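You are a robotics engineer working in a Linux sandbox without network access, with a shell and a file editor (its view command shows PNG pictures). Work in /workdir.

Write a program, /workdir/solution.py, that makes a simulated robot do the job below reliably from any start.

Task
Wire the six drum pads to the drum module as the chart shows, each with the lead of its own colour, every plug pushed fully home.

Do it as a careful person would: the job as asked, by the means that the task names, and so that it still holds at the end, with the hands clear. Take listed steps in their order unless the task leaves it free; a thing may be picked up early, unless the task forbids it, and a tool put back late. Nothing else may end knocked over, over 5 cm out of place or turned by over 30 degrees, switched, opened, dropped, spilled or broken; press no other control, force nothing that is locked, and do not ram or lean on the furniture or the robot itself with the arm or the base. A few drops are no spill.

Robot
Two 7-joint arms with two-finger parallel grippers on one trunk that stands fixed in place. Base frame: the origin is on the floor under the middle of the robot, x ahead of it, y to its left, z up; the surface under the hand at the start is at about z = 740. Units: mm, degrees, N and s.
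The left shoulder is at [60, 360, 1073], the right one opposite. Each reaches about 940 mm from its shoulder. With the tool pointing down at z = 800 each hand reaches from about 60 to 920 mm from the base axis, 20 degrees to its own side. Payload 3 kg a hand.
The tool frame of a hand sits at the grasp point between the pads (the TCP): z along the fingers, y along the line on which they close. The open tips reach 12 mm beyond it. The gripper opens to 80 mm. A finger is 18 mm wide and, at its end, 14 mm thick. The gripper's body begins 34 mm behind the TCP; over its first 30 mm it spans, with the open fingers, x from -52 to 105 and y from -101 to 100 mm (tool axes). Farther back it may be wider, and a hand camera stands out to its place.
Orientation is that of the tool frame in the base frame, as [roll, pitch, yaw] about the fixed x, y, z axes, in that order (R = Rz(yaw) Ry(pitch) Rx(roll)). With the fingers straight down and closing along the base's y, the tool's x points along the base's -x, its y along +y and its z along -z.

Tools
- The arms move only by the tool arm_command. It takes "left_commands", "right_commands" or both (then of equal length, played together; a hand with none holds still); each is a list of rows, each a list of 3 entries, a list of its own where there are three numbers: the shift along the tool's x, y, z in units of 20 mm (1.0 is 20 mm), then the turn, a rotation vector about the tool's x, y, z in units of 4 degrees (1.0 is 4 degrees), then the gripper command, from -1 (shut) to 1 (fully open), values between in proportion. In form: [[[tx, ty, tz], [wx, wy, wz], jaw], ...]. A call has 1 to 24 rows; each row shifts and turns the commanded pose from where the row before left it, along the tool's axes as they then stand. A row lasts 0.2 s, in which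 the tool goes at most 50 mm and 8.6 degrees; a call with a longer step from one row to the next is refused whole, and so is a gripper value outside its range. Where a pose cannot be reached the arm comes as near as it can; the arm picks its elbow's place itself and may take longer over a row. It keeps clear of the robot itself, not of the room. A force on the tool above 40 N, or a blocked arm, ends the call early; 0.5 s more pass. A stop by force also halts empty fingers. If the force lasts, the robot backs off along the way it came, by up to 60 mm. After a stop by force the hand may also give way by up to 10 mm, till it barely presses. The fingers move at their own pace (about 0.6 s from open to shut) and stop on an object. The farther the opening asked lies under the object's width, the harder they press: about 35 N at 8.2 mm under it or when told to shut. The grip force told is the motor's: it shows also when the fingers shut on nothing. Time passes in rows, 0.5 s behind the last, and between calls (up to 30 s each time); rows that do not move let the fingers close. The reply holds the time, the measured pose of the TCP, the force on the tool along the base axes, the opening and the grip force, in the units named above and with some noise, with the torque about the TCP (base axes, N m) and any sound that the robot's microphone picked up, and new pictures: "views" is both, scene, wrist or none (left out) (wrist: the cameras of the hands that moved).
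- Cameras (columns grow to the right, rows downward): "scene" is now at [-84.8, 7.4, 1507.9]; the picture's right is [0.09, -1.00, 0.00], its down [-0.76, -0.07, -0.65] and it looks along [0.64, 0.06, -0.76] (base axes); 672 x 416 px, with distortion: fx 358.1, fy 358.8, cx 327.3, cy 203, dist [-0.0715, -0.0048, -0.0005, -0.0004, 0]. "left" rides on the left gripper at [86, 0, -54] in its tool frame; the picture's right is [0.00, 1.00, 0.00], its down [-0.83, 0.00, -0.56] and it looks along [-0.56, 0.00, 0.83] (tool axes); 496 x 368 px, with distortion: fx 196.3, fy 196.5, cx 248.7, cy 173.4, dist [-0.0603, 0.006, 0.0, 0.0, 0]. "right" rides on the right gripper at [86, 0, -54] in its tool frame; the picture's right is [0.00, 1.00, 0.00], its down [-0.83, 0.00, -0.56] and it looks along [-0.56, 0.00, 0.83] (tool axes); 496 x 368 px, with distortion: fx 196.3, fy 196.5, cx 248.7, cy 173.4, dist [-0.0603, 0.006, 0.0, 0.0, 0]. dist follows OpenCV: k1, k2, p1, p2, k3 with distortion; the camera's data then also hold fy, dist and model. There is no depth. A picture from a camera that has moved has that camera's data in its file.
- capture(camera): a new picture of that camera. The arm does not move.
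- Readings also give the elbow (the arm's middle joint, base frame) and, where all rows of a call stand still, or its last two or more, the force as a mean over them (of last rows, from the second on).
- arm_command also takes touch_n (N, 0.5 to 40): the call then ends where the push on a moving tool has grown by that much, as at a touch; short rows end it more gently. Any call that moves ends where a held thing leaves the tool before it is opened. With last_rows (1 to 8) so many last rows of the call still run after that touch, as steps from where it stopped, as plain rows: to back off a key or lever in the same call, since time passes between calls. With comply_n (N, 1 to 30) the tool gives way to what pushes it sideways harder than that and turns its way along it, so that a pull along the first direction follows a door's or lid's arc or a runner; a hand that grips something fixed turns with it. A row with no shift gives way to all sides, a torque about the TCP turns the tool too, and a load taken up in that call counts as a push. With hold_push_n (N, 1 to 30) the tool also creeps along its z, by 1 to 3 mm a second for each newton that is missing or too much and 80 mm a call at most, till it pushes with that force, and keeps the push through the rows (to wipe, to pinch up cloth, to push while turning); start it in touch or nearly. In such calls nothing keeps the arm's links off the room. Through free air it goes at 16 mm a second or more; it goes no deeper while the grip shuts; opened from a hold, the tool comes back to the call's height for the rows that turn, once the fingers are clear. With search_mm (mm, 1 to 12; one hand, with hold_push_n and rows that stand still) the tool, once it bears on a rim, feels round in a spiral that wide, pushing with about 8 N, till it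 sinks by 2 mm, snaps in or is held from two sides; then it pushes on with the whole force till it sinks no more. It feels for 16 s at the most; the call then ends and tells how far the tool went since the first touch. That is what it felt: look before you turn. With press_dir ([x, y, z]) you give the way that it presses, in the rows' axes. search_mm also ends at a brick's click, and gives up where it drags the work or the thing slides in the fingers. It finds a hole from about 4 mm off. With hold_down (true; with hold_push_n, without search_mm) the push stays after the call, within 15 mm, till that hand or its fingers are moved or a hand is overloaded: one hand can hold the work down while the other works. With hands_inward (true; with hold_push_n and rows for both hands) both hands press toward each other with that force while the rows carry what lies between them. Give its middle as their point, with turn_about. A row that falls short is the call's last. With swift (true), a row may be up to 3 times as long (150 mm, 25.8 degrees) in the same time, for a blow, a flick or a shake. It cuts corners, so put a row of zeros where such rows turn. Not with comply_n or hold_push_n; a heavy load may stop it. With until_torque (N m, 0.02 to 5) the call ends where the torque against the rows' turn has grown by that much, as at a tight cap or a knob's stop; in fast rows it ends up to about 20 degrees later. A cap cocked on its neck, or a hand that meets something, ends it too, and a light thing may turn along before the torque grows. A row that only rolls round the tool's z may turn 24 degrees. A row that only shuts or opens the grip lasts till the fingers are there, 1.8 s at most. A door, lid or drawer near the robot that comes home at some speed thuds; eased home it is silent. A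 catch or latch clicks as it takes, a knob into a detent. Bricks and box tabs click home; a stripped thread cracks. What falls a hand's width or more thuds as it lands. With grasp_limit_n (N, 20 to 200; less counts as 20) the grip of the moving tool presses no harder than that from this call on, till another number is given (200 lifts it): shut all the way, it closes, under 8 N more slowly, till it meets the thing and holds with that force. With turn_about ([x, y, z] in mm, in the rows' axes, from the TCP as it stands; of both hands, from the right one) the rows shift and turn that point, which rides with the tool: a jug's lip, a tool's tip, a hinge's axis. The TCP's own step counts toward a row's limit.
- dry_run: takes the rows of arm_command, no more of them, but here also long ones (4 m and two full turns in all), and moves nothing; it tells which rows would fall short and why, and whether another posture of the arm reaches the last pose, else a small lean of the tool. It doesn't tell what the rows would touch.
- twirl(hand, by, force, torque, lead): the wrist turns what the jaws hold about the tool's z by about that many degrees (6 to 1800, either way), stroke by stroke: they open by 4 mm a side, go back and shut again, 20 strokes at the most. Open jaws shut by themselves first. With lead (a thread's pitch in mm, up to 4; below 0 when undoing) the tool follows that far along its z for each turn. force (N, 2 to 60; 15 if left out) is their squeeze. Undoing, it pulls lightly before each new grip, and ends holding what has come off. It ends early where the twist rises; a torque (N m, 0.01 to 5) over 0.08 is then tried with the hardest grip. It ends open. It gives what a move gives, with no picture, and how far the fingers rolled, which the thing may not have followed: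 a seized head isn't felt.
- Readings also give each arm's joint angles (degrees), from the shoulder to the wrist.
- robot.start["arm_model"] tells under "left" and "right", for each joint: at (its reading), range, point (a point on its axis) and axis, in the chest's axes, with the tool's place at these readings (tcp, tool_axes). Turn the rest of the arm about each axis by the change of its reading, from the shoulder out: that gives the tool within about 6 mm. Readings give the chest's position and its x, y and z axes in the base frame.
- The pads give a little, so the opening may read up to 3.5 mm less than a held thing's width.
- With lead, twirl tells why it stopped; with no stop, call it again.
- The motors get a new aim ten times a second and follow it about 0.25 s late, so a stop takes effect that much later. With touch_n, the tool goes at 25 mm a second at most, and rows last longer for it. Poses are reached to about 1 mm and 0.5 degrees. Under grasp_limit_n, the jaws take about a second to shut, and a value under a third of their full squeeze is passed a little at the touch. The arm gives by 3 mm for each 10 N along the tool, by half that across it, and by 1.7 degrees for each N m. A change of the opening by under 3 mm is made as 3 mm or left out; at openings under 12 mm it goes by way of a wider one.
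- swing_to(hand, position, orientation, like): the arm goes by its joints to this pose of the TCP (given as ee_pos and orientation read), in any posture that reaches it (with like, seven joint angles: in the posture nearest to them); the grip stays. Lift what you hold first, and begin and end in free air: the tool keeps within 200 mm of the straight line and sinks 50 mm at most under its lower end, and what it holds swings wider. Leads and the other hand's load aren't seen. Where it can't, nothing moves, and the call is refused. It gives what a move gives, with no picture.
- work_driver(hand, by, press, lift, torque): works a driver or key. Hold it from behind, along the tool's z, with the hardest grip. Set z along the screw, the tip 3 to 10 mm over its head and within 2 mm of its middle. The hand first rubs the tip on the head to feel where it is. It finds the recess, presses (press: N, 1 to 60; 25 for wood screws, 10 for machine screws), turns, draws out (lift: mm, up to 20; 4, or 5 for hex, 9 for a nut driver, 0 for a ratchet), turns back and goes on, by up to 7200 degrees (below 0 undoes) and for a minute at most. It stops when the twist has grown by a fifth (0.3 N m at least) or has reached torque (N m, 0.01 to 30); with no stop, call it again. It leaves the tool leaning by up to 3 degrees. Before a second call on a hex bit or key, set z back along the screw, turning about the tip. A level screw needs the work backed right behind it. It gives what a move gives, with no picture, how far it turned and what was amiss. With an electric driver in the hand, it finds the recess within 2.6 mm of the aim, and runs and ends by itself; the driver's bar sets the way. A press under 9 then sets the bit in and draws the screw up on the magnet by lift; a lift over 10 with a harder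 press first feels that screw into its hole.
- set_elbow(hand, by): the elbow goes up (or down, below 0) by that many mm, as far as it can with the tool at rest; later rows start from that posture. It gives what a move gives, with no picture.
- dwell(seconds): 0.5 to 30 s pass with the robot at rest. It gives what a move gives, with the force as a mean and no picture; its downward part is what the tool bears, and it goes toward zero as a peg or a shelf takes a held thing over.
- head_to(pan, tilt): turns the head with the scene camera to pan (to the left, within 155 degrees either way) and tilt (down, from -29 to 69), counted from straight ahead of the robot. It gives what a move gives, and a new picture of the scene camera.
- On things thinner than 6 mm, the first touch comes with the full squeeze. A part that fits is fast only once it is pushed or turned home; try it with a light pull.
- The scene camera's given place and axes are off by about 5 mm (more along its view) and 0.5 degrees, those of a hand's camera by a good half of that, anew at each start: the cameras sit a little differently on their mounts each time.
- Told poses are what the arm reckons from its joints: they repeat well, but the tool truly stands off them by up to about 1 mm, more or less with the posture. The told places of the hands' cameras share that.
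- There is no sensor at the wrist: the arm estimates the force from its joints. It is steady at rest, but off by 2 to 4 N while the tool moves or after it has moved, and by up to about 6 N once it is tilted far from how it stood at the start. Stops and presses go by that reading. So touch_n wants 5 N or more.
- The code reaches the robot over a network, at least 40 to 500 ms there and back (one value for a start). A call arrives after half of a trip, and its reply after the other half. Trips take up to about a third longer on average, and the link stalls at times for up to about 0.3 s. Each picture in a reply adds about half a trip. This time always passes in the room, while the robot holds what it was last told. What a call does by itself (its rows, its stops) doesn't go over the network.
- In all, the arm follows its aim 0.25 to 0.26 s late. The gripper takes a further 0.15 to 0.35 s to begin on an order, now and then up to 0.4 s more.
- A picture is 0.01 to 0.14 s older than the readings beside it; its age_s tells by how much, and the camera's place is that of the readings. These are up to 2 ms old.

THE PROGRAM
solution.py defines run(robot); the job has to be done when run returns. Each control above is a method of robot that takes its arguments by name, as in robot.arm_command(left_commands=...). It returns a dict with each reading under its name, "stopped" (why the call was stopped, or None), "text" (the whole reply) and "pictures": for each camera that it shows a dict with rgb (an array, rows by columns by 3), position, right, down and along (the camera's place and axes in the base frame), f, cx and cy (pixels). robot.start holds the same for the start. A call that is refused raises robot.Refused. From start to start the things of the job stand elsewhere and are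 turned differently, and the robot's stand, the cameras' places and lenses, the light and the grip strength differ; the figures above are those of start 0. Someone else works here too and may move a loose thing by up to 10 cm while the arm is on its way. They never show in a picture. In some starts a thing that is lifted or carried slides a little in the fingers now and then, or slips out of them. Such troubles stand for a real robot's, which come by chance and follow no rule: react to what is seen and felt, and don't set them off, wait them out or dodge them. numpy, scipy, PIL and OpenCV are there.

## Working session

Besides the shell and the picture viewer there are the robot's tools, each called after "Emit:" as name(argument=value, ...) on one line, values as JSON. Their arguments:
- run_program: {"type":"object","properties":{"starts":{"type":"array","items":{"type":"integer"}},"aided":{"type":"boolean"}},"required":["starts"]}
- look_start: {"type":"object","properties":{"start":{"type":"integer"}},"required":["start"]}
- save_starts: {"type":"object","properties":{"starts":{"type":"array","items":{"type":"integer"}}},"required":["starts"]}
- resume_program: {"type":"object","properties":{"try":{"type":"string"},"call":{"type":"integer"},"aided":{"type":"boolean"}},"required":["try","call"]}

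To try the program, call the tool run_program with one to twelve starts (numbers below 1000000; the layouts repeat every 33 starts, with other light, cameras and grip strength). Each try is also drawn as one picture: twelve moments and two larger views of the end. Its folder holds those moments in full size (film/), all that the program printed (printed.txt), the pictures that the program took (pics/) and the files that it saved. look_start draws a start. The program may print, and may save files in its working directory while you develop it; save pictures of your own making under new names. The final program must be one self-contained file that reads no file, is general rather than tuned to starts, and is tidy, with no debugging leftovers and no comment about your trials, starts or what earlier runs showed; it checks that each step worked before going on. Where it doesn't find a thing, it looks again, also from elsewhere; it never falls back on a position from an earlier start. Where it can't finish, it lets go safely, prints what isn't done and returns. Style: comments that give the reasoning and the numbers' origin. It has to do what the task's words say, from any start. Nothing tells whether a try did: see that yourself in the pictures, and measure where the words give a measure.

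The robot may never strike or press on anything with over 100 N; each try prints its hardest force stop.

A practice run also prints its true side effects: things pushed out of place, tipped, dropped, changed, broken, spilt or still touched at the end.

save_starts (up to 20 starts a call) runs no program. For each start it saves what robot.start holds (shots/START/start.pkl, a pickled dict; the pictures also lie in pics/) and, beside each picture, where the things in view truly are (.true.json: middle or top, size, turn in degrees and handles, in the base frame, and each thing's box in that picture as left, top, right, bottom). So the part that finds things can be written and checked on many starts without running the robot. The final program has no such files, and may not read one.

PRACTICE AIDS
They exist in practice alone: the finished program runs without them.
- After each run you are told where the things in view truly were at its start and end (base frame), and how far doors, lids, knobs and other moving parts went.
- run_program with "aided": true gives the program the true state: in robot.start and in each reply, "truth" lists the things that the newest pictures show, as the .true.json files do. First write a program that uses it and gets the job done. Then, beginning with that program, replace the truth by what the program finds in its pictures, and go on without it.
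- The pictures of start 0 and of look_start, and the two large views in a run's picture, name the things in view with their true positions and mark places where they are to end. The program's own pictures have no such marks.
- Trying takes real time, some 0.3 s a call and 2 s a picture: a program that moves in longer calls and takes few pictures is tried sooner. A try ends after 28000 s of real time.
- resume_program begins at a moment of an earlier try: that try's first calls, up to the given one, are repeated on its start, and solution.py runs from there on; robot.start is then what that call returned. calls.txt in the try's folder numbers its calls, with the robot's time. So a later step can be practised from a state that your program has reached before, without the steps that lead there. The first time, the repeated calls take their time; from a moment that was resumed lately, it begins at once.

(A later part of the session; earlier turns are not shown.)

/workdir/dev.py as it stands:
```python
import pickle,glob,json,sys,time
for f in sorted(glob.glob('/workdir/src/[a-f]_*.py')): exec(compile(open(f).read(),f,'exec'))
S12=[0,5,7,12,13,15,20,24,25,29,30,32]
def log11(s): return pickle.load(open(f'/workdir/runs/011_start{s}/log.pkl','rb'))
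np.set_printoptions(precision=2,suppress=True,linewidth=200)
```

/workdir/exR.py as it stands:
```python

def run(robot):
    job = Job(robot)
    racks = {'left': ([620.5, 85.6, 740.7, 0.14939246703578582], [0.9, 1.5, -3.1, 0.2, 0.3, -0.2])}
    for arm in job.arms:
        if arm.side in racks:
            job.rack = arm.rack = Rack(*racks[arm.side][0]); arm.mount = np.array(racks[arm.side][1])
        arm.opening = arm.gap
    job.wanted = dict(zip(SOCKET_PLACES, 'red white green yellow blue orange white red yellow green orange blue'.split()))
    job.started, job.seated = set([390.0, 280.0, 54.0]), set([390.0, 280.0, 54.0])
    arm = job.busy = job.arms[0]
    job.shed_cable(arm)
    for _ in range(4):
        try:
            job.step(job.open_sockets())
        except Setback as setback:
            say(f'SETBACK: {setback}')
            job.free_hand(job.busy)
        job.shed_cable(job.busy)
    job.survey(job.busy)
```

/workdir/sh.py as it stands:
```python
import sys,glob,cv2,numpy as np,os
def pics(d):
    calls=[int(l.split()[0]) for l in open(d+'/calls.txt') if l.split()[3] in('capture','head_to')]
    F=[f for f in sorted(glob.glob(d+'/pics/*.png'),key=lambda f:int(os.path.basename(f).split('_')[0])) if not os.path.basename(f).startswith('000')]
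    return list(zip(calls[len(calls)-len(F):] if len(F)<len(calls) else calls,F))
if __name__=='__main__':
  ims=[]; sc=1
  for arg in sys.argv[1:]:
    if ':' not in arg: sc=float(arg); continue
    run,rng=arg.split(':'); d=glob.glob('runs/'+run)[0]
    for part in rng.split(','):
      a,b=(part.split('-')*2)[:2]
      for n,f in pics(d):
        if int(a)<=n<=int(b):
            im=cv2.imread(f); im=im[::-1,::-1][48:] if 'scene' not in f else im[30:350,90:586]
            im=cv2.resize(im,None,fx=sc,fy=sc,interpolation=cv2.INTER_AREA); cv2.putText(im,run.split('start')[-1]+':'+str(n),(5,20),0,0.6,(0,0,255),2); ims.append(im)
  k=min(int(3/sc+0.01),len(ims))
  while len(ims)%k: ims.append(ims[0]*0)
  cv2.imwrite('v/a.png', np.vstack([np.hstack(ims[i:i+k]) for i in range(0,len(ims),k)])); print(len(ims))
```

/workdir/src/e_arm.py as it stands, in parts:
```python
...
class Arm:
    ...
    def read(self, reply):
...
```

```bash
cd /workdir && python - <<'E'
import glob,re,numpy as np
rows=[]
for f in sorted(glob.glob('runs/02[24]_*/log.txt')):
    L=open(f).read().splitlines(); kind=None
    for i,l in enumerate(L):
        if ' close ' in l: kind='ends' if 'ends' in l else 'sides'
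        if ' fed ' in l and kind=='ends':
            a,b=[np.array(x.split(),float) for x in re.findall(r'\[(.*?)\]',l)]
            nxt=' '.join(L[i+1:i+3])
            rows.append((a[0],b[0],'did not stay' in nxt, f.split('/')[1][4:], l.split()[1]))
r=np.array([x[:3] for x in rows],float)
print(len(r)); print('weak force',[(x[0],x[1],x[2],x[3],x[4]) for x in rows if x[1]>-7])
print(np.percentile(r[:,0],[1,10,50,90,99]))
E
sed -n 1,22p runs/024_start111/log.txt | cut -c1-140; sed -n '/^  8[0-9][0-9] /p' runs/024_start111/log.txt | cut -c1-140 | tail -22; awk '$1>=30 && $1<=37' runs/024_start111/calls.log | cut -c1-260
```

```text
134
weak force [(np.float64(7.3), np.float64(-2.6), False, 'start26', 'c31'), (np.float64(9.8), np.float64(-1.2), False, 'start26', 'c89'), (np.float64(8.0), np.float64(-0.5), False, 'start26', 'c184'), (np.float64(10.0), np.float64(0.0), False, 'start26', 'c217'), (np.float64(8.3), np.float64(-2.4), False, 'start26', 'c252'), (np.float64(8.4), np.float64(-2.0), False, 'start27', 'c32'), (np.float64(10.1), np.float64(-2.3), False, 'start27', 'c89'), (np.float64(7.6), np.float64(-2.0), False, 'start27', 'c180'), (np.float64(8.8), np.float64(-0.1), False, 'start27', 'c213'), (np.float64(10.3), np.float64(-1.8), False, 'start27', 'c332'), (np.float64(8.0), np.float64(-2.5), False, 'start28', 'c34'), (np.float64(9.8), np.float64(-2.4), False, 'start28', 'c70'), (np.float64(7.4), np.float64(-0.5), False, 'start28', 'c185'), (np.float64(10.0), np.float64(-1.3), False, 'start28', 'c222'), (np.float64(8.3), np.float64(-1.2), False, 'start28', 'c255'), (np.float64(10.5), np.float64(-0.3), False, 'start28', 'c287'), (np.float64(8.3), np.float64(-2.2), False, 'start31', 'c34'), (np.float64(10.8), np.float64(-2.1), False, 'start31', 'c92'), (np.float64(8.0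), np.float64(-2.8), True, 'start31', 'c187'), (np.float64(7.5), np.float64(-3.1), False, 'start31', 'c252'), (np.float64(10.2), np.float64(-3.2), False, 'start31', 'c289'), (np.float64(10.4), np.float64(-2.6), False, 'start31', 'c467'), (np.float64(8.1), np.float64(-2.1), False, 'start33', 'c33'), (np.float64(8.6), np.float64(-3.3), False, 'start33', 'c93'), (np.float64(7.1), np.float64(-1.0), False, 'start33', 'c229'), (np.float64(-2.7), np.float64(-1.2), False, 'start33', 'c262'), (np.float64(-2.6), np.float64(1.1), False, 'start33', 'c265'), (np.float64(-2.3), np.float64(-1.4), False, 'start33', 'c270'), (np.float64(-2.9), np.float64(-1.0), False, 'start33', 'c274'), (np.float64(9.0), np.float64(-1.0), False, 'start33', 'c279'), (np.float64(9.6), np.float64(-2.8), False, 'start33', 'c374'), (np.float64(7.8), np.float64(-2.8), False, 'start34', 'c31'), (np.float64(9.2), np.float64(-0.5), False, 'start34', 'c88'), (np.float64(8.0), np.float64(-2.1), False, 'start34', 'c123'), (np.float64(7.2), np.float64(-2.2), False, 'start34', 'c194'), (np.float64(9.0), np.float64(-3.0), False, 'start34', 'c228'), (np.float64(8.7), np.float64(-3.2), False, 'start34', 'c290'), (np.float64(9.0), np.float64(-4.7), False, 'start55', 'c33'), (np.float64(8.7), np.float64(-2.2), False, 'start55', 'c135'), (np.float64(8.2), np.float64(-0.5), False, 'start55', 'c205'), (np.float64(9.7), np.float64(-1.1), False, 'start55', 'c237'), (np.float64(10.4), np.float64(-3.2), False, 'start55', 'c361'), (np.float64(10.5), np.float64(-3.5), False, 'start55', 'c395'), (np.float64(8.2), np.float64(-1.3), False, 'start56', 'c32'), (np.float64(8.3), np.float64(-2.2), False, 'start56', 'c159'), (np.float64(9.7), np.float64(-3.1), False, 'start56', 'c195'), (np.float64(10.0), np.float64(-2.0), False, 'start56',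 'c331'), (np.float64(7.8), np.float64(-1.6), False, 'start68', 'c36'), (np.float64(9.8), np.float64(-3.1), False, 'start68', 'c93'), (np.float64(7.3), np.float64(-2.8), False, 'start68', 'c184'), (np.float64(9.6), np.float64(-2.9), False, 'start68', 'c217'), (np.float64(7.8), np.float64(-3.0), False, 'start68', 'c254'), (np.float64(8.9), np.float64(-4.0), False, 'start68', 'c287'), (np.float64(7.5), np.float64(-3.1), False, 'start72', 'c32'), (np.float64(9.1), np.float64(-1.8), False, 'start72', 'c64'), (np.float64(7.7), np.float64(-2.8), False, 'start72', 'c101'), (np.float64(7.8), np.float64(-1.0), False, 'start72', 'c196'), (np.float64(9.2), np.float64(-2.4), False, 'start72', 'c228'), (np.float64(9.0), np.float64(-2.4), False, 'start72', 'c362'), (np.float64(7.9), np.float64(-2.0), False, 'start80', 'c33'), (np.float64(8.0), np.float64(-0.7), False, 'start80', 'c115'), (np.float64(8.1), np.float64(-4.1), False, 'start80', 'c186'), (np.float64(9.8), np.float64(-3.8), False, 'start80', 'c221'), (np.float64(9.4), np.float64(-2.6), False, 'start80', 'c302'), (np.float64(8.5), np.float64(-1.4), False, 'start86', 'c32'), (np.float64(11.0), np.float64(-1.8), False, 'start86', 'c65'), (np.float64(8.9), np.float64(-3.3), False, 'start86', 'c160'), (np.float64(7.4), np.float64(-1.5), False, 'start86', 'c209'), (np.float64(8.1), np.float64(-1.9), False, 'start86', 'c243'), (np.float64(9.4), np.float64(-3.0), False, 'start86', 'c276'), (np.float64(7.4), np.float64(-2.0), False, 'start102', 'c34'), (np.float64(9.7), np.float64(-2.7), False, 'start102', 'c69'), (np.float64(7.5), np.float64(-2.5), False, 'start102', 'c210'), (np.float64(9.3), np.float64(-2.1), False, 'start102', 'c243'), (np.float64(8.3), np.float64(-2.9), False, 'start103', 'c30'), (np.float64(9.9), np.float64(-1.9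), False, 'start103', 'c95'), (np.float64(8.3), np.float64(-1.9), False, 'start103', 'c189'), (np.float64(8.5), np.float64(-2.2), False, 'start103', 'c251'), (np.float64(8.0), np.float64(-0.5), False, 'start104', 'c30'), (np.float64(7.6), np.float64(-1.8), False, 'start104', 'c65'), (np.float64(9.8), np.float64(-1.7), False, 'start104', 'c101'), (np.float64(8.9), np.float64(-3.3), False, 'start104', 'c198'), (np.float64(10.8), np.float64(-4.2), False, 'start104', 'c237'), (np.float64(7.3), np.float64(-2.7), False, 'start106', 'c32'), (np.float64(8.0), np.float64(0.4), False, 'start106', 'c89'), (np.float64(7.2), np.float64(-1.0), False, 'start106', 'c178'), (np.float64(9.0), np.float64(-0.1), False, 'start106', 'c213'), (np.float64(8.9), np.float64(-1.1), False, 'start106', 'c276'), (np.float64(7.6), np.float64(-2.0), False, 'start107', 'c34'), (np.float64(9.6), np.float64(-1.9), False, 'start107', 'c94'), (np.float64(8.1), np.float64(-0.3), False, 'start107', 'c129'), (np.float64(7.9), np.float64(-1.3), False, 'start107', 'c202'), (np.float64(8.8), np.float64(-3.1), False, 'start107', 'c263'), (np.float64(9.4), np.float64(-1.3), False, 'start107', 'c303'), (np.float64(8.1), np.float64(-1.9), False, 'start108', 'c31'), (np.float64(9.7), np.float64(-1.3), False, 'start108', 'c89'), (np.float64(8.7), np.float64(-3.0), False, 'start108', 'c184'), (np.float64(10.5), np.float64(-1.7), True, 'start108', 'c220'), (np.float64(7.7), np.float64(-3.0), False, 'start109', 'c32'), (np.float64(10.5), np.float64(-3.2), False, 'start109', 'c69'), (np.float64(7.8), np.float64(-3.5), False, 'start109', 'c107'), (np.float64(5.8), np.float64(-2.3), False, 'start109', 'c180'), (np.float64(6.9), np.float64(-3.3), False, 'start109', 'c220'), (np.float64(8.8), np.float64(-2.8), False, 'start109',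 'c258'), (np.float64(8.1), np.float64(-0.1), False, 'start110', 'c32'), (np.float64(10.6), np.float64(-0.2), False, 'start110', 'c67'), (np.float64(9.4), np.float64(-1.7), False, 'start110', 'c189'), (np.float64(10.6), np.float64(-3.1), False, 'start110', 'c225'), (np.float64(9.7), np.float64(-1.3), True, 'start111', 'c32'), (np.float64(-1.0), np.float64(-1.8), False, 'start111', 'c91'), (np.float64(-1.3), np.float64(-1.2), False, 'start111', 'c96'), (np.float64(8.1), np.float64(-0.7), False, 'start111', 'c101'), (np.float64(8.0), np.float64(-1.5), False, 'start111', 'c239'), (np.float64(8.1), np.float64(-1.7), False, 'start112', 'c31'), (np.float64(9.7), np.float64(-2.5), False, 'start112', 'c91'), (np.float64(7.6), np.float64(-1.4), False, 'start112', 'c190'), (np.float64(8.9), np.float64(-1.4), False, 'start112', 'c228'), (np.float64(8.0), np.float64(-2.4), False, 'start114', 'c31'), (np.float64(10.1), np.float64(-2.9), False, 'start114', 'c64'), (np.float64(9.2), np.float64(-1.1), False, 'start114', 'c159'), (np.float64(8.5), np.float64(-0.1), False, 'start114', 'c196'), (np.float64(10.9), np.float64(-0.9), False, 'start114', 'c230'), (np.float64(10.1), np.float64(-1.6), False, 'start114', 'c308'), (np.float64(7.5), np.float64(-2.2), False, 'start115', 'c30'), (np.float64(9.3), np.float64(-3.4), False, 'start115', 'c90'), (np.float64(8.1), np.float64(-1.3), False, 'start115', 'c202'), (np.float64(0.3), np.float64(0.0), False, 'start115', 'c240'), (np.float64(-1.7), np.float64(-1.2), False, 'start115', 'c244'), (np.float64(-1.4), np.float64(-2.0), False, 'start115', 'c247'), (np.float64(-1.9), np.float64(-1.2), False, 'start115', 'c250'), (np.float64(9.5), np.float64(0.2), False, 'start115', 'c255'), (np.float64(9.1), np.float64(1.4), False, 'start115', 'c337')]
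[-2.667  7.2    8.5   10.27  10.967]
    6 c3 swung [-24.1, -25.7, 0.1, 148.2, 0.1, 57.5, -24.0] [0.  0.3 0. ]
   30 c15 left rack [670.   84.4 743.3] 0.1463835134568945 [-2.4  4.6 -0.9 -0.1 -0.   0.1] 0.10539138246988955
   32 c17 turn 390.0
   32 c17 red 390.0 [(array([77., 55.]), -85, 0.84), (array([36., 60.]), -86, 0.7)] 4.6
   36 c19 close [35.  61.4] -85 0.89 ends turned 90.0 lean 8.0 tips 9.4 0.0 0.0 cost 4.1
   46 c23 touch True early -2.7 [-1.   1.4  0.1]
   48 c25 gap 30.9
   57 c31 ready [ 0.   1.6 -0.2] [8.6, 32.3, -19.1, 121.2, 20.8, 29.6, 64.0] 
   61 c32 fed [ 9.7  0.4 -1. ] [-1.3  1.   0. ]
   70 c39 socket 390.0 out 0.0 side 0.0 heading 0.1 score 0.00
   70 c39 SETBACK: the plug did not stay in its socket
   73 c42 turn 390.0
   73 c42 red 390.0 [(array([76., 65.]), -91, 0.83), (array([ 66., 419.]), 28, 0.53)] 11.8
   78 c44 close [ 67.5 420.5] 31 0.86 ends turned -90.0 lean 16.0 tips 8.1 0.0 0.0 cost 10.1
   88 c49 touch True early -2.7 [-0.3 -0.4  2.3]
   91 c51 STOPPED stopped in row 1 (left hand): the force on the tool passed its limit at 40 N (the readings are from after the stop); the c
   91 c51 gap 30.9
   96 c54 SETBACK: the plug slipped
   96 c55 shed 1 35
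  112 c60 shed 1 60
  127 c65 shed 1 90
  144 c70 shed 1 120
  808 c411 pluck cost 25.2 cover 44 score 0.82
  808 c411 DRAG [ 159. -266.] 72 at 64 72 cost 0.6
  815 c414 touch True early -1.9 [0.7 0.6 3. ]
  818 c416 gap 3.4
  818 c416   spot [ 186. -302.] 72
  838 c420   trail [ 213. -388.   41.] [0.1 1.5 1. ] 3.4
  848 c426 swung [20.4, 21.9, 8.3, 103.5, 6.9, 72.6, 25.4] [-0.2 -0.2 -0.2]
  848 c427 turn -54.0
  848 c427 orange -54.0 [(array([ 187., -306.]), 67, 0.65)] 0.2
  853 c429 close [ 185.4 -301.6] 67 0.83 sides turned 0.0 lean 0.0 tips 0.6 -4.0 0.0 cost 0.2
  860 c432 touch True early -1.5 [ 0.6 -1.6  3.1]
  862 c434 gap 13.5
  872 c440 ready [0.6 0.2 1.5] [34.1, 46.2, 1.1, 94.2, -1.1, 39.8, 35.7] 
  876 c441 fed [13.5 -0.3 -0.2] [-2.6 -1.2  1.2]
  878 c442   push -0.0 [25.7 -0.1 40.7] [-17.2  -6.    6.4] 13.5  
  880 c443   push 2.0 [18.7  0.1 41.5] [-19.3  -5.    5. ] 13.5 snap 
  886 c447 SEATED orange -54.0
  892 c450 swung [-24.5, -25.8, 0.5, 148.3, 0.2, 57.3, -24.1] [-0.3 -0.1 -0.1]
  894 c452 socket 390.0 out 0.0 side 0.0 heading 0.1 score 0.00
  894 c452 SETBACK: the plug did not stay in its socket
  897 c455 turn 390.0
  897 c455 red 390.0 [(array([ 71., 382.]), 12, 0.57)] 16.3
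30 arm_command {} left 2 [618.6, 475.7, 795.5] [179.9, -0.1, -90.1] [0.0, 1.6, -0.2] 30.9 [8.6, 32.3, -19.1, 121.2, 20.8, 29.6, 64.0] 57.0 None None
31 capture {'camera': 'left'}
32 arm_command {'touch_n': 12} left 14 [634.7, 476.0, 794.6] [179.8, 0.0, -90.0] [-1.3, 1.0, 0.0] 30.9 [8.4, 34.3, -19.0, 117.6, 20.6, 31.5, 64.7] 61.0 stopped in row 14 (left hand): the force on the tool changed by as much as was asked; the commanded pose now
33 arm_command {} left 1 [634.6, 476.0, 794.6] [179.7, 0.0, -90.0] [-0.3, 0.9, -2.0] 30.9 [8.5, 34.3, -19.1, 117.6, 20.5, 31.6, 64.8] 61.9 None None
34 arm_command {} left 1 [634.2, 476.3, 796.7] [-179.7, 0.1, -90.0] [-4.7, 0.7, 2.9] 34.3 [8.4, 33.9, -19.0, 118.1, 20.7, 30.9, 64.6] 63.5 None None
35 arm_command {} left 5 [634.1, 475.9, 828.8] [-180.0, 0.0, -90.0] [0.4, 1.8, -0.4] 34.8 [10.0, 29.9, -21.0, 118.9, 18.4, 34.3, 66.1] 65.2 None None
36 arm_command {} left 1 [634.1, 475.6, 844.5] [-180.0, 0.0, -90.0] [0.7, 0.7, 0.4] 34.8 [10.7, 27.9, -22.0, 119.2, 17.3, 35.9, 66.9] 66.1 None None
37 capture {'camera': 'left'}
```

```bash
cd /workdir && python sh.py '024_start111:15-62,425-470' '024_start108:215-232' 0.75
```

```text
28
```

View /workdir/v/a.png

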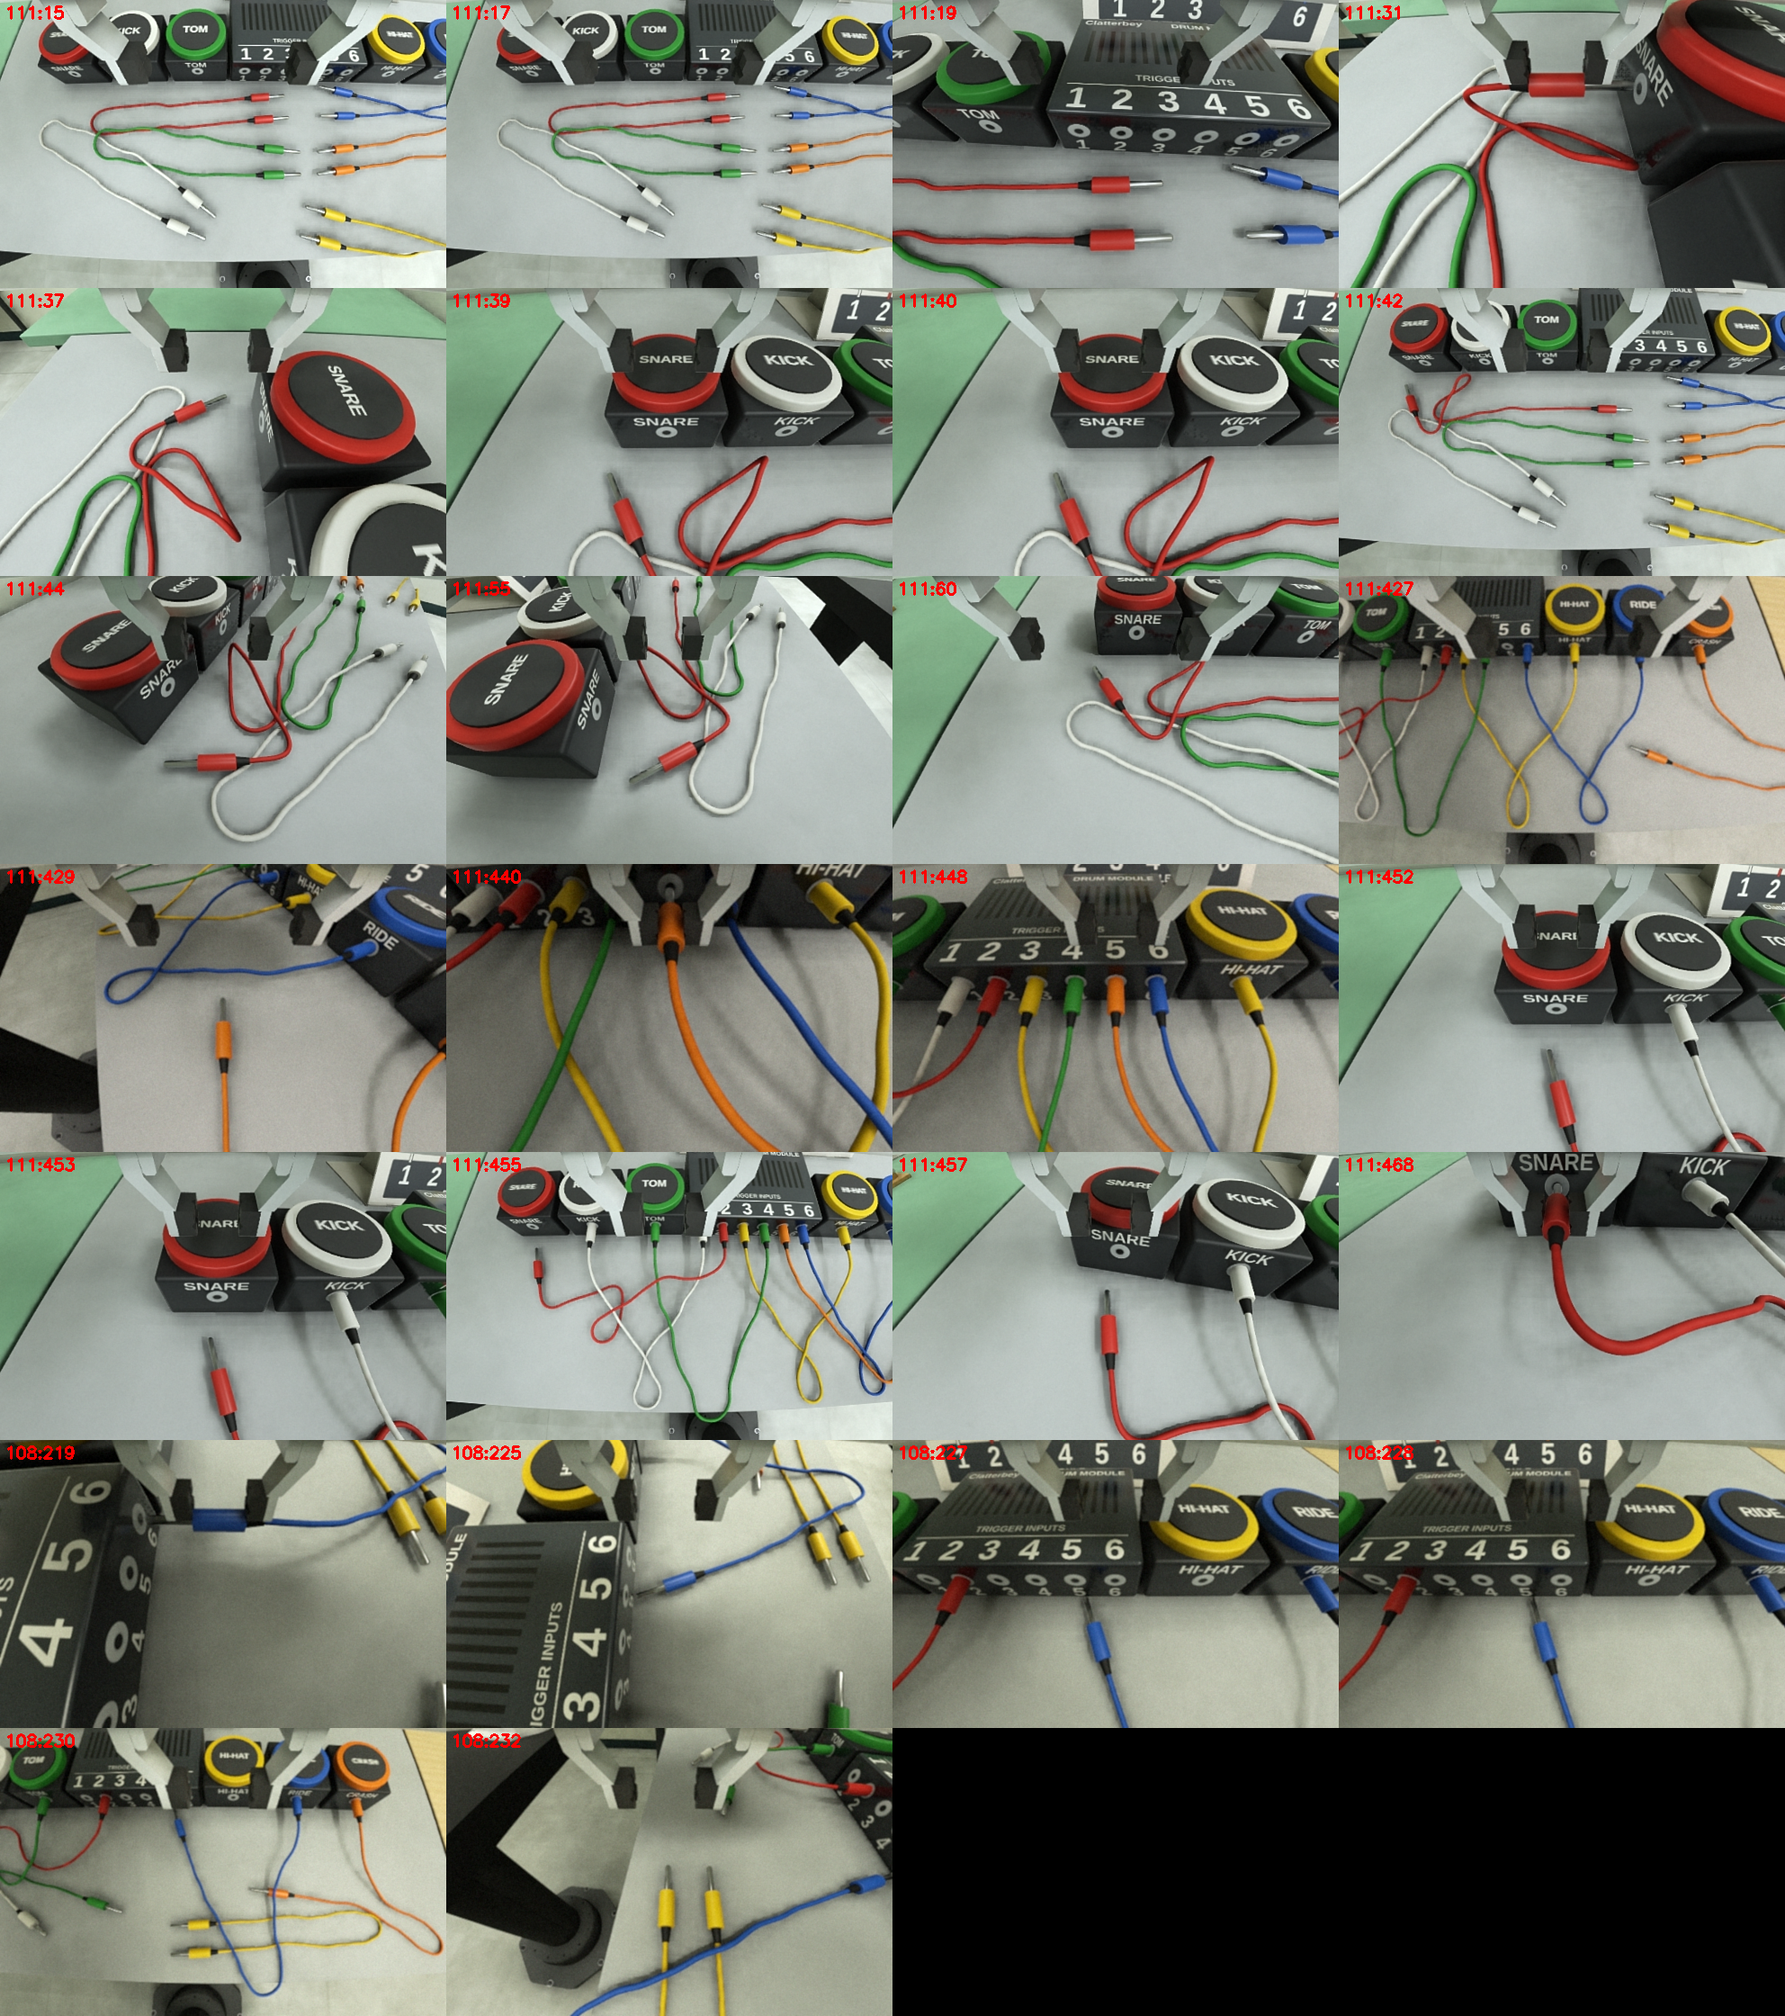

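```bash
cd /workdir && sed -n 22,52p runs/024_start111/log.txt | cut -c1-130; python sh.py '024_start111:60-135' 0.75
```

```text
  144 c70 shed 1 120
  166 c76 turn 390.0
  166 c76 red 390.0 [(array([76., 66.]), -91, 0.83), (array([ 68., 418.]), 27, 0.53)] 11.7
  171 c78 close [75.8 67.8] -91 0.9 ends turned 90.0 lean 0.0 tips 10.7 0.0 0.0 cost 11.6
  179 c81 touch True early -3.3 [-0.3  0.4  0.4]
  181 c83 gap 30.9
  191 c90 ready [0.9 0.7 0.5] [0.2, 31.0, -11.0, 121.6, 12.0, 28.3, 70.5] 
  194 c91 fed [-1.  -0.2 -0.4] [-1.8 -0.8 -0.3]
  200 c96 fed [-1.3  0.8  4.3] [-1.2  0.7  0.3]
  208 c101 fed [ 8.1  0.8 -4.1] [-0.7  2.6  0.3]
  213 c106 shed 1 35
  229 c111 shed 1 60
  244 c116 shed 1 90
  261 c121 shed 1 120
  286 c127 swung [10.4, 12.1, 2.4, 116.9, 4.0, 70.8, 10.8] [0.3 0.8 0.1]
  286 c128 turn 280.0
  286 c128 white 280.0 [(array([206., 175.]), -126, 1.06), (array([247., 198.]), -115, 0.89)] 0.3
  293 c130 close [248.6 197. ] -114 0.96 sides turned 0.0 lean 0.0 tips 0.6 -4.0 0.0 cost 0.3
  300 c133 touch True early -3.8 [0.5 1.3 0.5]
  303 c135 gap 13.3
  312 c140 ready [0.7 1.  0.2] [9.6, 31.1, -9.1, 124.3, 10.8, 25.4, -7.8] 
  316 c141 fed [12.9  0.3  0.2] [-5.4  2.  -0.2]
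  318 c142   push -0.0 [20.1  0.4 39. ] [-9.5  1.   0.4] 13.3  
  320 c143   push 2.0 [16.   0.2 38.6] [-21.8  -1.1   3.2] 13.3 snap 
  326 c147 SEATED white 280.0
  326 c148 shed 1 35
  346 c155 turn 170.0
  346 c155 green 170.0 [(array([128.,  41.]), -98, 0.89), (array([170.,  44.]), -90, 0.89)] 0.3
  352 c157 close [128.9  42.3] -98 0.92 sides turned 0.0 lean 0.0 tips 0.6 -4.0 0.0 cost 0.6
  360 c160 touch True early -3.8 [1.7 2.  0.4]
  362 c162 gap 13.3
12
```

View /workdir/v/a.png

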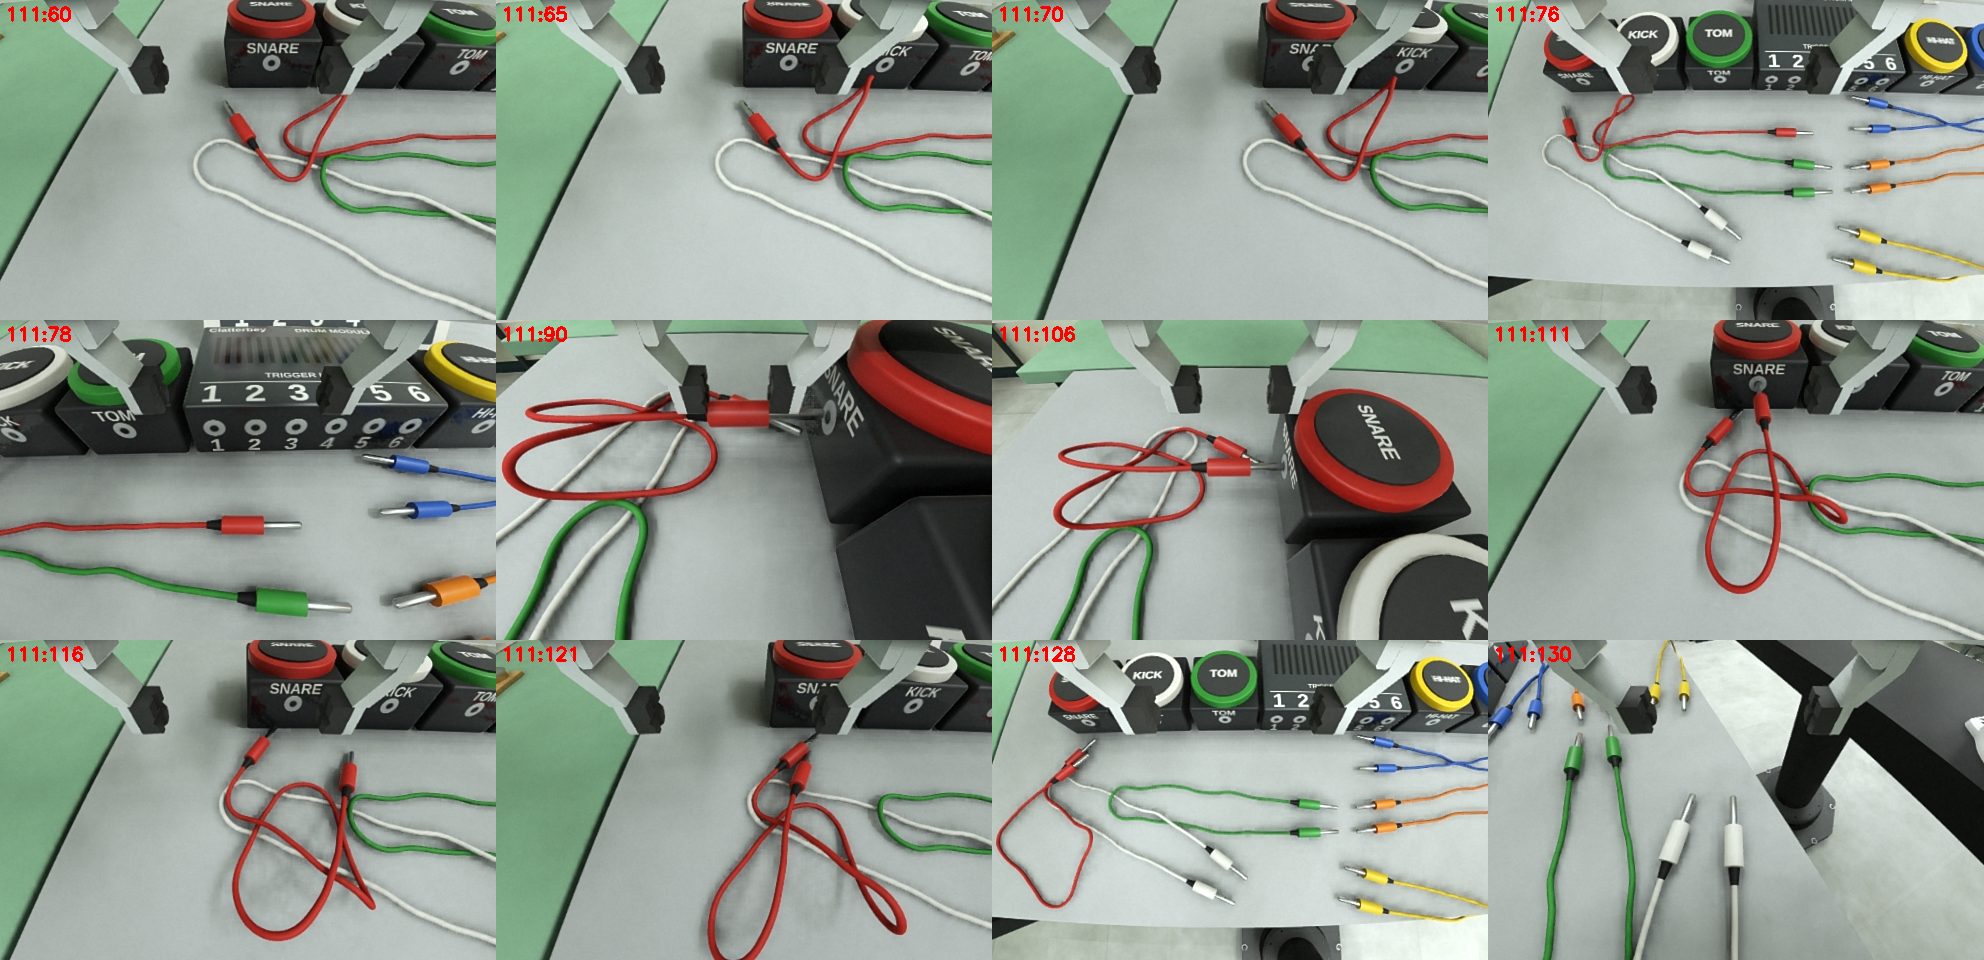

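```bash
cd /workdir && ls *.py; cat looks.py | head -50; grep -h ' rack ' runs/02[24]_*/log.txt | cut -c1-110 | awk '{print}' | head -50
```

```text
cam.py
dev.py
ed.py
ex1.py
ex2.py
ex3.py
ex4.py
ex5.py
ex6.py
exA.py
exB.py
exC.py
exR.py
jt.py
kin.py
lib0.py
looks.py
p1.py
p2.py
p3.py
p4.py
rack0.py
res.py
sh.py
shd.py
sheet.py
shp.py
shr.py
shs.py
solution.py
st.py
t1.py
t10.py
t12.py
t13.py
t14.py
t15.py
t16.py
t17.py
t18.py
t2.py
t3.py
t4.py
t5.py
t6.py
t7.py
t8.py
t8b.py
t8c.py
t9.py
# rebuilds the close looks / surveys of past runs
from dev import *
import re, sh
from PIL import Image
def say(*a): pass
def racks(d):
    out={}
    for l in open(d+'/log.txt'):
        m=re.search(r'(left|right) rack \[(.*?)\] (\S+) \[(.*?)\]',l)
        if m: out[m[1]]=(Rack(*map(float,m[2].split()),float(m[3])),np.array(m[4].split(),float))
    return out
def view(d,call,R=None):
    R=R or racks(d)
    f=dict(sh.pics(d))[call]; p=json.load(open(f[:-4]+'.json')); p['rgb']=np.array(Image.open(f).convert('RGB'))
    rack,mount=R['left' if 'left' in f else 'right']
    return View(p,mount),rack
def closes(d):
    colour=None
    for l in open(d+'/log.txt'):
        w=l.split()
        if len(w)>3 and w[2] in COLOURS: colour=w[2]
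        if len(w)>3 and w[2]=='close':
            m=re.search(r'\[(.*?)\] (\S+)',l); yield int(w[1][1:]),colour,[float(x) for x in m[1].split()],float(m[2])
   35 c15 left rack [719.6 -66.5 740.3] -0.06234769128200873 [-1.3  0.2 -4.7  0.1 -0.1  0.1] 0.120117569298102
  292 c143 right rack [719.9 -65.6 740.3] -0.12764867245298975 [ 0.5 -1.6 -3.3 -0.1  0.2 -0.3] 0.0791539265289
   32 c15 left rack [718.8  84.7 740. ] 0.05780316958428232 [0.  2.9 0.1 0.  0.3 0.3] 0.12337186795872412
  241 c141 right rack [720.6  83.9 740. ] -0.022852427997538702 [ 1.2  0.8  3.9 -0.1 -0.1  0.3] 0.108978320586
   32 c15 left rack [670.  -65.  740.8] 0.049174616256515376 [ 1.1 -0.1 -0.   0.  -0.2 -0.3] 0.049243715638098
  235 c143 right rack [669.9 -64.8 739.8] -0.06796177807605133 [ 3.2  0.8 -0.4  0.   0.  -0.1] 0.0698864084140
   33 c15 left rack [669.  -65.  739.4] -0.0030907399741213677 [ 0.4  1.4 -1.  -0.1  0.2  0. ] 0.0811107555331
  338 c170 right rack [669.1 -65.1 740.4] 0.008255848750608558 [ 1.6 -1.3  3.1  0.1 -0.3 -0. ] 0.1169134987755
   28 c15 left rack [620.5  85.6 740.7] 0.14939246703578582 [ 0.9  1.5 -3.1  0.2  0.3 -0.2] 0.0653534079362714
  372 c187 right rack [620.7  85.3 740.2] 0.010690113654609753 [ 0.5 -0.7  4.  -0.   0.1 -0.3] 0.1091585493755
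   33 c15 left rack [670.4  84.4 741. ] 0.05360763948864769 [-0.  -0.8 -7.7  0.  -0.  -0.2] 0.1257051747320048
  293 c153 right rack [671.   85.6 740.6] -0.02637434716804118 [-0.8  3.2 -6.8 -0.   0.1 -0. ] 0.0582970221252
   29 c15 left rack [619.5 -15.4 741.5] 0.021189683945798475 [-1.1  1.3 -0.5 -0.2  0.1  0. ] 0.072667120381709
  294 c164 right rack [620.2 -16.5 740.3] -0.15281988908046112 [ 0.1 -0.6 -2.9  0.2  0.2 -0.4] 0.1069874069687
   34 c15 left rack [669.6 -14.9 740.7] 0.04734439174582077 [-2.5 -3.5 -1.2 -0.1  0.1  0. ] 0.0966526289253977
  239 c120 right rack [669.5 -15.9 739.6] -0.05384691197119318 [ 0.1  2.9  2.6 -0.  -0.1 -0. ] 0.0821392261778
   33 c16 left rack [570.7 -15.1 741. ] 0.05159206714345304 [-2.6  2.1  4.2 -0.1 -0.   0.1] 0.0949486946289184
  253 c143 right rack [570.3 -14.4 740.7] -0.019112446223578893 [ 0.3  0.4 -2.5 -0.1  0.3 -0.1] 0.105861125529
   29 c15 left rack [670.6  85.1 740. ] 0.15920121752232935 [ 0.5 -0.6 -3.7 -0.4  0.3 -0.1] 0.1029236222739626
  269 c156 right rack [670.6  84.6 740.4] -0.11132134246186738 [ 0.   2.1  2.7 -0.1 -0.1 -0.3] 0.1165765914904
   35 c15 left rack [719.9  34.5 740.6] 0.07626941153810102 [0.8 2.4 0.1 0.2 0.1 0.2] 0.103262793202191
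  277 c143 right rack [719.8  36.1 739.8] -0.010836313127588166 [-2.4  0.9 -7.6  0.2  0.2  0.1] 0.101186522347
   33 c15 left rack [519.1  34.8 741.2] 0.010169046397244202 [ 0.6 -1.8 -5.8 -0.2 -0.2  0. ] 0.069745832177503
  393 c192 right rack [519.8  34.5 739.7] -0.017106079321906217 [-0.7  1.9 -1.4  0.1  0.4  0.3] 0.092308380228
   29 c15 left rack [670.  -15.5 739.9] 0.06758135089099589 [ 2.9  0.   0.7 -0.2 -0.  -0.3] 0.0721945067909786
  293 c169 right rack [670.1 -14.4 740.3] -0.061480568538030855 [ 0.6  1.2  1.2 -0.5 -0.2  0.1] 0.101169642255
   36 c15 left rack [620.2  34.7 741. ] 0.019099762413006847 [-0.4  0.5 -4.8  0.2  0.1  0.1] 0.104105965626914
  291 c148 right rack [619.9  35.2 740.7] -0.07665685059474166 [-0.7  0.1  2.7 -0.4  0.2 -0.1] 0.1075241171371
   31 c15 left rack [670.3 135.6 741.3] 0.028996345603800953 [-0.5  0.5  1.3 -0.   0.2 -0.2] 0.088836285842077
  278 c155 right rack [668.9 135.  740.1] -0.030236611899604457 [-0.2  0.7  0.5  0.1 -0.2 -0.1] 0.075399827247
   33 c15 left rack [569.9 -15.8 739.8] 0.020881568762410867 [ 0.6  1.9  7.  -0.1  0.1 -0. ] 0.123326531453557
  236 c140 right rack [570.5 -15.5 739.9] -0.07610062751221705 [-2.2  0.5  2.5 -0.1 -0.3  0.1] 0.1068952508412
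   31 c15 left rack [619.8 -15.7 740.6] -0.03309957823898359 [ 0.8 -1.6 -1.   0.  -0.2  0.1] 0.135556240376928
  260 c162 right rack [620.4 -14.4 741.2] 0.0012072208820870143 [ 3.4  1.5  3.4 -0.2  0.2  0.2] 0.071867913029
   31 c15 left rack [719.9  35.6 740.4] 0.14239282509671058 [-0.1 -2.4 -2.6  0.   0.4  0.2] 0.0979553267644064
  242 c141 right rack [720.   35.9 740.1] -0.06704521612475954 [-0.6 -0.  -2.6  0.  -0.2 -0.2] 0.1201949861631
   29 c15 left rack [719.4  35.5 741.1] 0.06325908413033539 [-0.5  4.7 -3.  -0.   0.2 -0.1] 0.1149046147845638
  256 c163 right rack [721.3  33.7 740.5] -0.00822619454278425 [ 1.8 -1.5 -0.5 -0.1  0.2 -0.3] 0.0647516422746
   28 c14 left rack [619.6  35.5 740.8] -0.00017673125607564657 [ 4.3 -0.3 -0.5  0.   0.3 -0.1] 0.127792733553
  238 c146 right rack [618.9  34.  740.3] -0.12279337174029077 [-2.5 -0.   4.2  0.1 -0.1 -0.1] 0.0917404888761
   30 c15 left rack [670.   84.4 743.3] 0.1463835134568945 [-2.4  4.6 -0.9 -0.1 -0.   0.1] 0.10539138246988955
  424 c194 right rack [671.1  85.1 741. ] -0.1756773806468063 [ 2.   1.1 -2.1 -0.1  0.1  0.3] 0.08348874728714
   31 c15 left rack [569.3 -16.6 740.6] -0.04768784932066325 [ 0.9  0.4 -2.3  0.1  0.1  0.1] 0.069666267249616
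  253 c150 right rack [570.7 -16.1 740. ] -0.11083355217794574 [-1.8 -0.5 -2.9 -0.1  0.1 -0.2] 0.0993008792293
   30 c15 left rack [669.4  85.8 740.5] 0.023348031134470152 [-1.3  1.1  3.1  0.   0.2  0.2] 0.103099459264129
  237 c141 right rack [669.3  84.9 741. ] 0.02669786041471459 [-1.1  0.7  3.7 -0.2  0.3  0. ] 0.09643725485264
   30 c15 left rack [721.   36.2 741.2] 0.16750052754283126 [-1.3  1.8  1.4 -0.2  0.1  0. ] 0.1386050355303609
  264 c161 right rack [719.8  35.1 740.2] -0.006621517977849179 [ 0.2  1.8  0.8 -0.2  0.2 -0.1] 0.097014072659
```

```bash
cd /workdir && cat t18.py; cat dev.py | head -30; cat ed.py; cat res.py
```

```text
import pickle,cv2,numpy as np
res=pickle.load(open('hang.pkl','rb')); seen={}; ims=[]
for s,d,c,f,v in sorted(res,key=lambda r:(r[1],r[2])):
    if s<0.03: continue
    seen[d]=seen.get(d,0)+1
    if seen[d]>2: continue
    im=cv2.imread(f)[::-1,::-1][40:170,130:365].copy()
    cv2.putText(im,'%s:%d %s'%(d[6:8]+d[14:],c,' '.join('%.0f'%(100*x) for x in v)),(2,125),0,0.5,(0,0,255),2); ims.append(im)
while len(ims)%7: ims.append(ims[0]*0)
cv2.imwrite('v/a.png', np.vstack([np.hstack(ims[i:i+7]) for i in range(0,len(ims),7)]))
import pickle,glob,json,sys,time
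for f in sorted(glob.glob('/workdir/src/[a-f]_*.py')): exec(compile(open(f).read(),f,'exec'))
S12=[0,5,7,12,13,15,20,24,25,29,30,32]
def log11(s): return pickle.load(open(f'/workdir/runs/011_start{s}/log.pkl','rb'))
np.set_printoptions(precision=2,suppress=True,linewidth=200)
def sub(path, old, new, count=1):
    s=open(path).read(); assert old in s, (path, old[:50]); open(path,'w').write(s.replace(old,new,count))
def between(path, a, b, new):
    s=open(path).read(); i=s.index(a); j=s.index(b,i) if b else len(s); open(path,'w').write(s[:i]+new+s[j:])
D,E,F,G='src/d_plugs.py','src/e_arm.py','src/f_grips.py','src/g_job.py'
# builds solution.py that goes on from a call of an earlier try: res.py TRY CALL STEPS [body]
import sys,re,subprocess
d,call,steps=sys.argv[1],int(sys.argv[2]),int(sys.argv[3])
body=sys.argv[4] if len(sys.argv)>4 else ''
racks={};seated=[]
for l in open(f'runs/{d}/log.txt'):
    w=l.split()
    if len(w)<3 or not w[1].startswith('c') or not w[1][1:].isdigit() or int(w[1][1:])>call: continue
    if w[3:4]==['rack']:
        m=re.search(r'\[(.*?)\] (\S+) \[(.*?)\]',l); racks[w[2]]=([float(x) for x in m[1].split()]+[float(m[2])],[float(x) for x in m[3].split()])
    if w[2]=='SEATED': seated.append(float(w[4]))
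busy=[l for l in open(f'runs/{d}/calls.log') if int(l.split()[0])<=call and l.split()[1]=='arm_command'][-1]
open('exR.py','w').write(f'''
def run(robot):
    job = Job(robot)
    racks = {racks}
    for arm in job.arms:
        if arm.side in racks:
            job.rack = arm.rack = Rack(*racks[arm.side][0]); arm.mount = np.array(racks[arm.side][1])
        arm.opening = arm.gap
    job.wanted = dict(zip(SOCKET_PLACES, 'red white green yellow blue orange white red yellow green orange blue'.split()))
    job.started, job.seated = set({seated}), set({seated})
    arm = job.busy = job.arms[{0 if ' left ' in busy else 1}]
    {body}
    for _ in range({steps}):
        try:
            job.step(job.open_sockets())
        except Setback as setback:
            say(f'SETBACK: {{setback}}')
            job.free_hand(job.busy)
        job.shed_cable(job.busy)
    job.survey(job.busy)
''')
subprocess.run(['./mk.sh','exR.py'])
```

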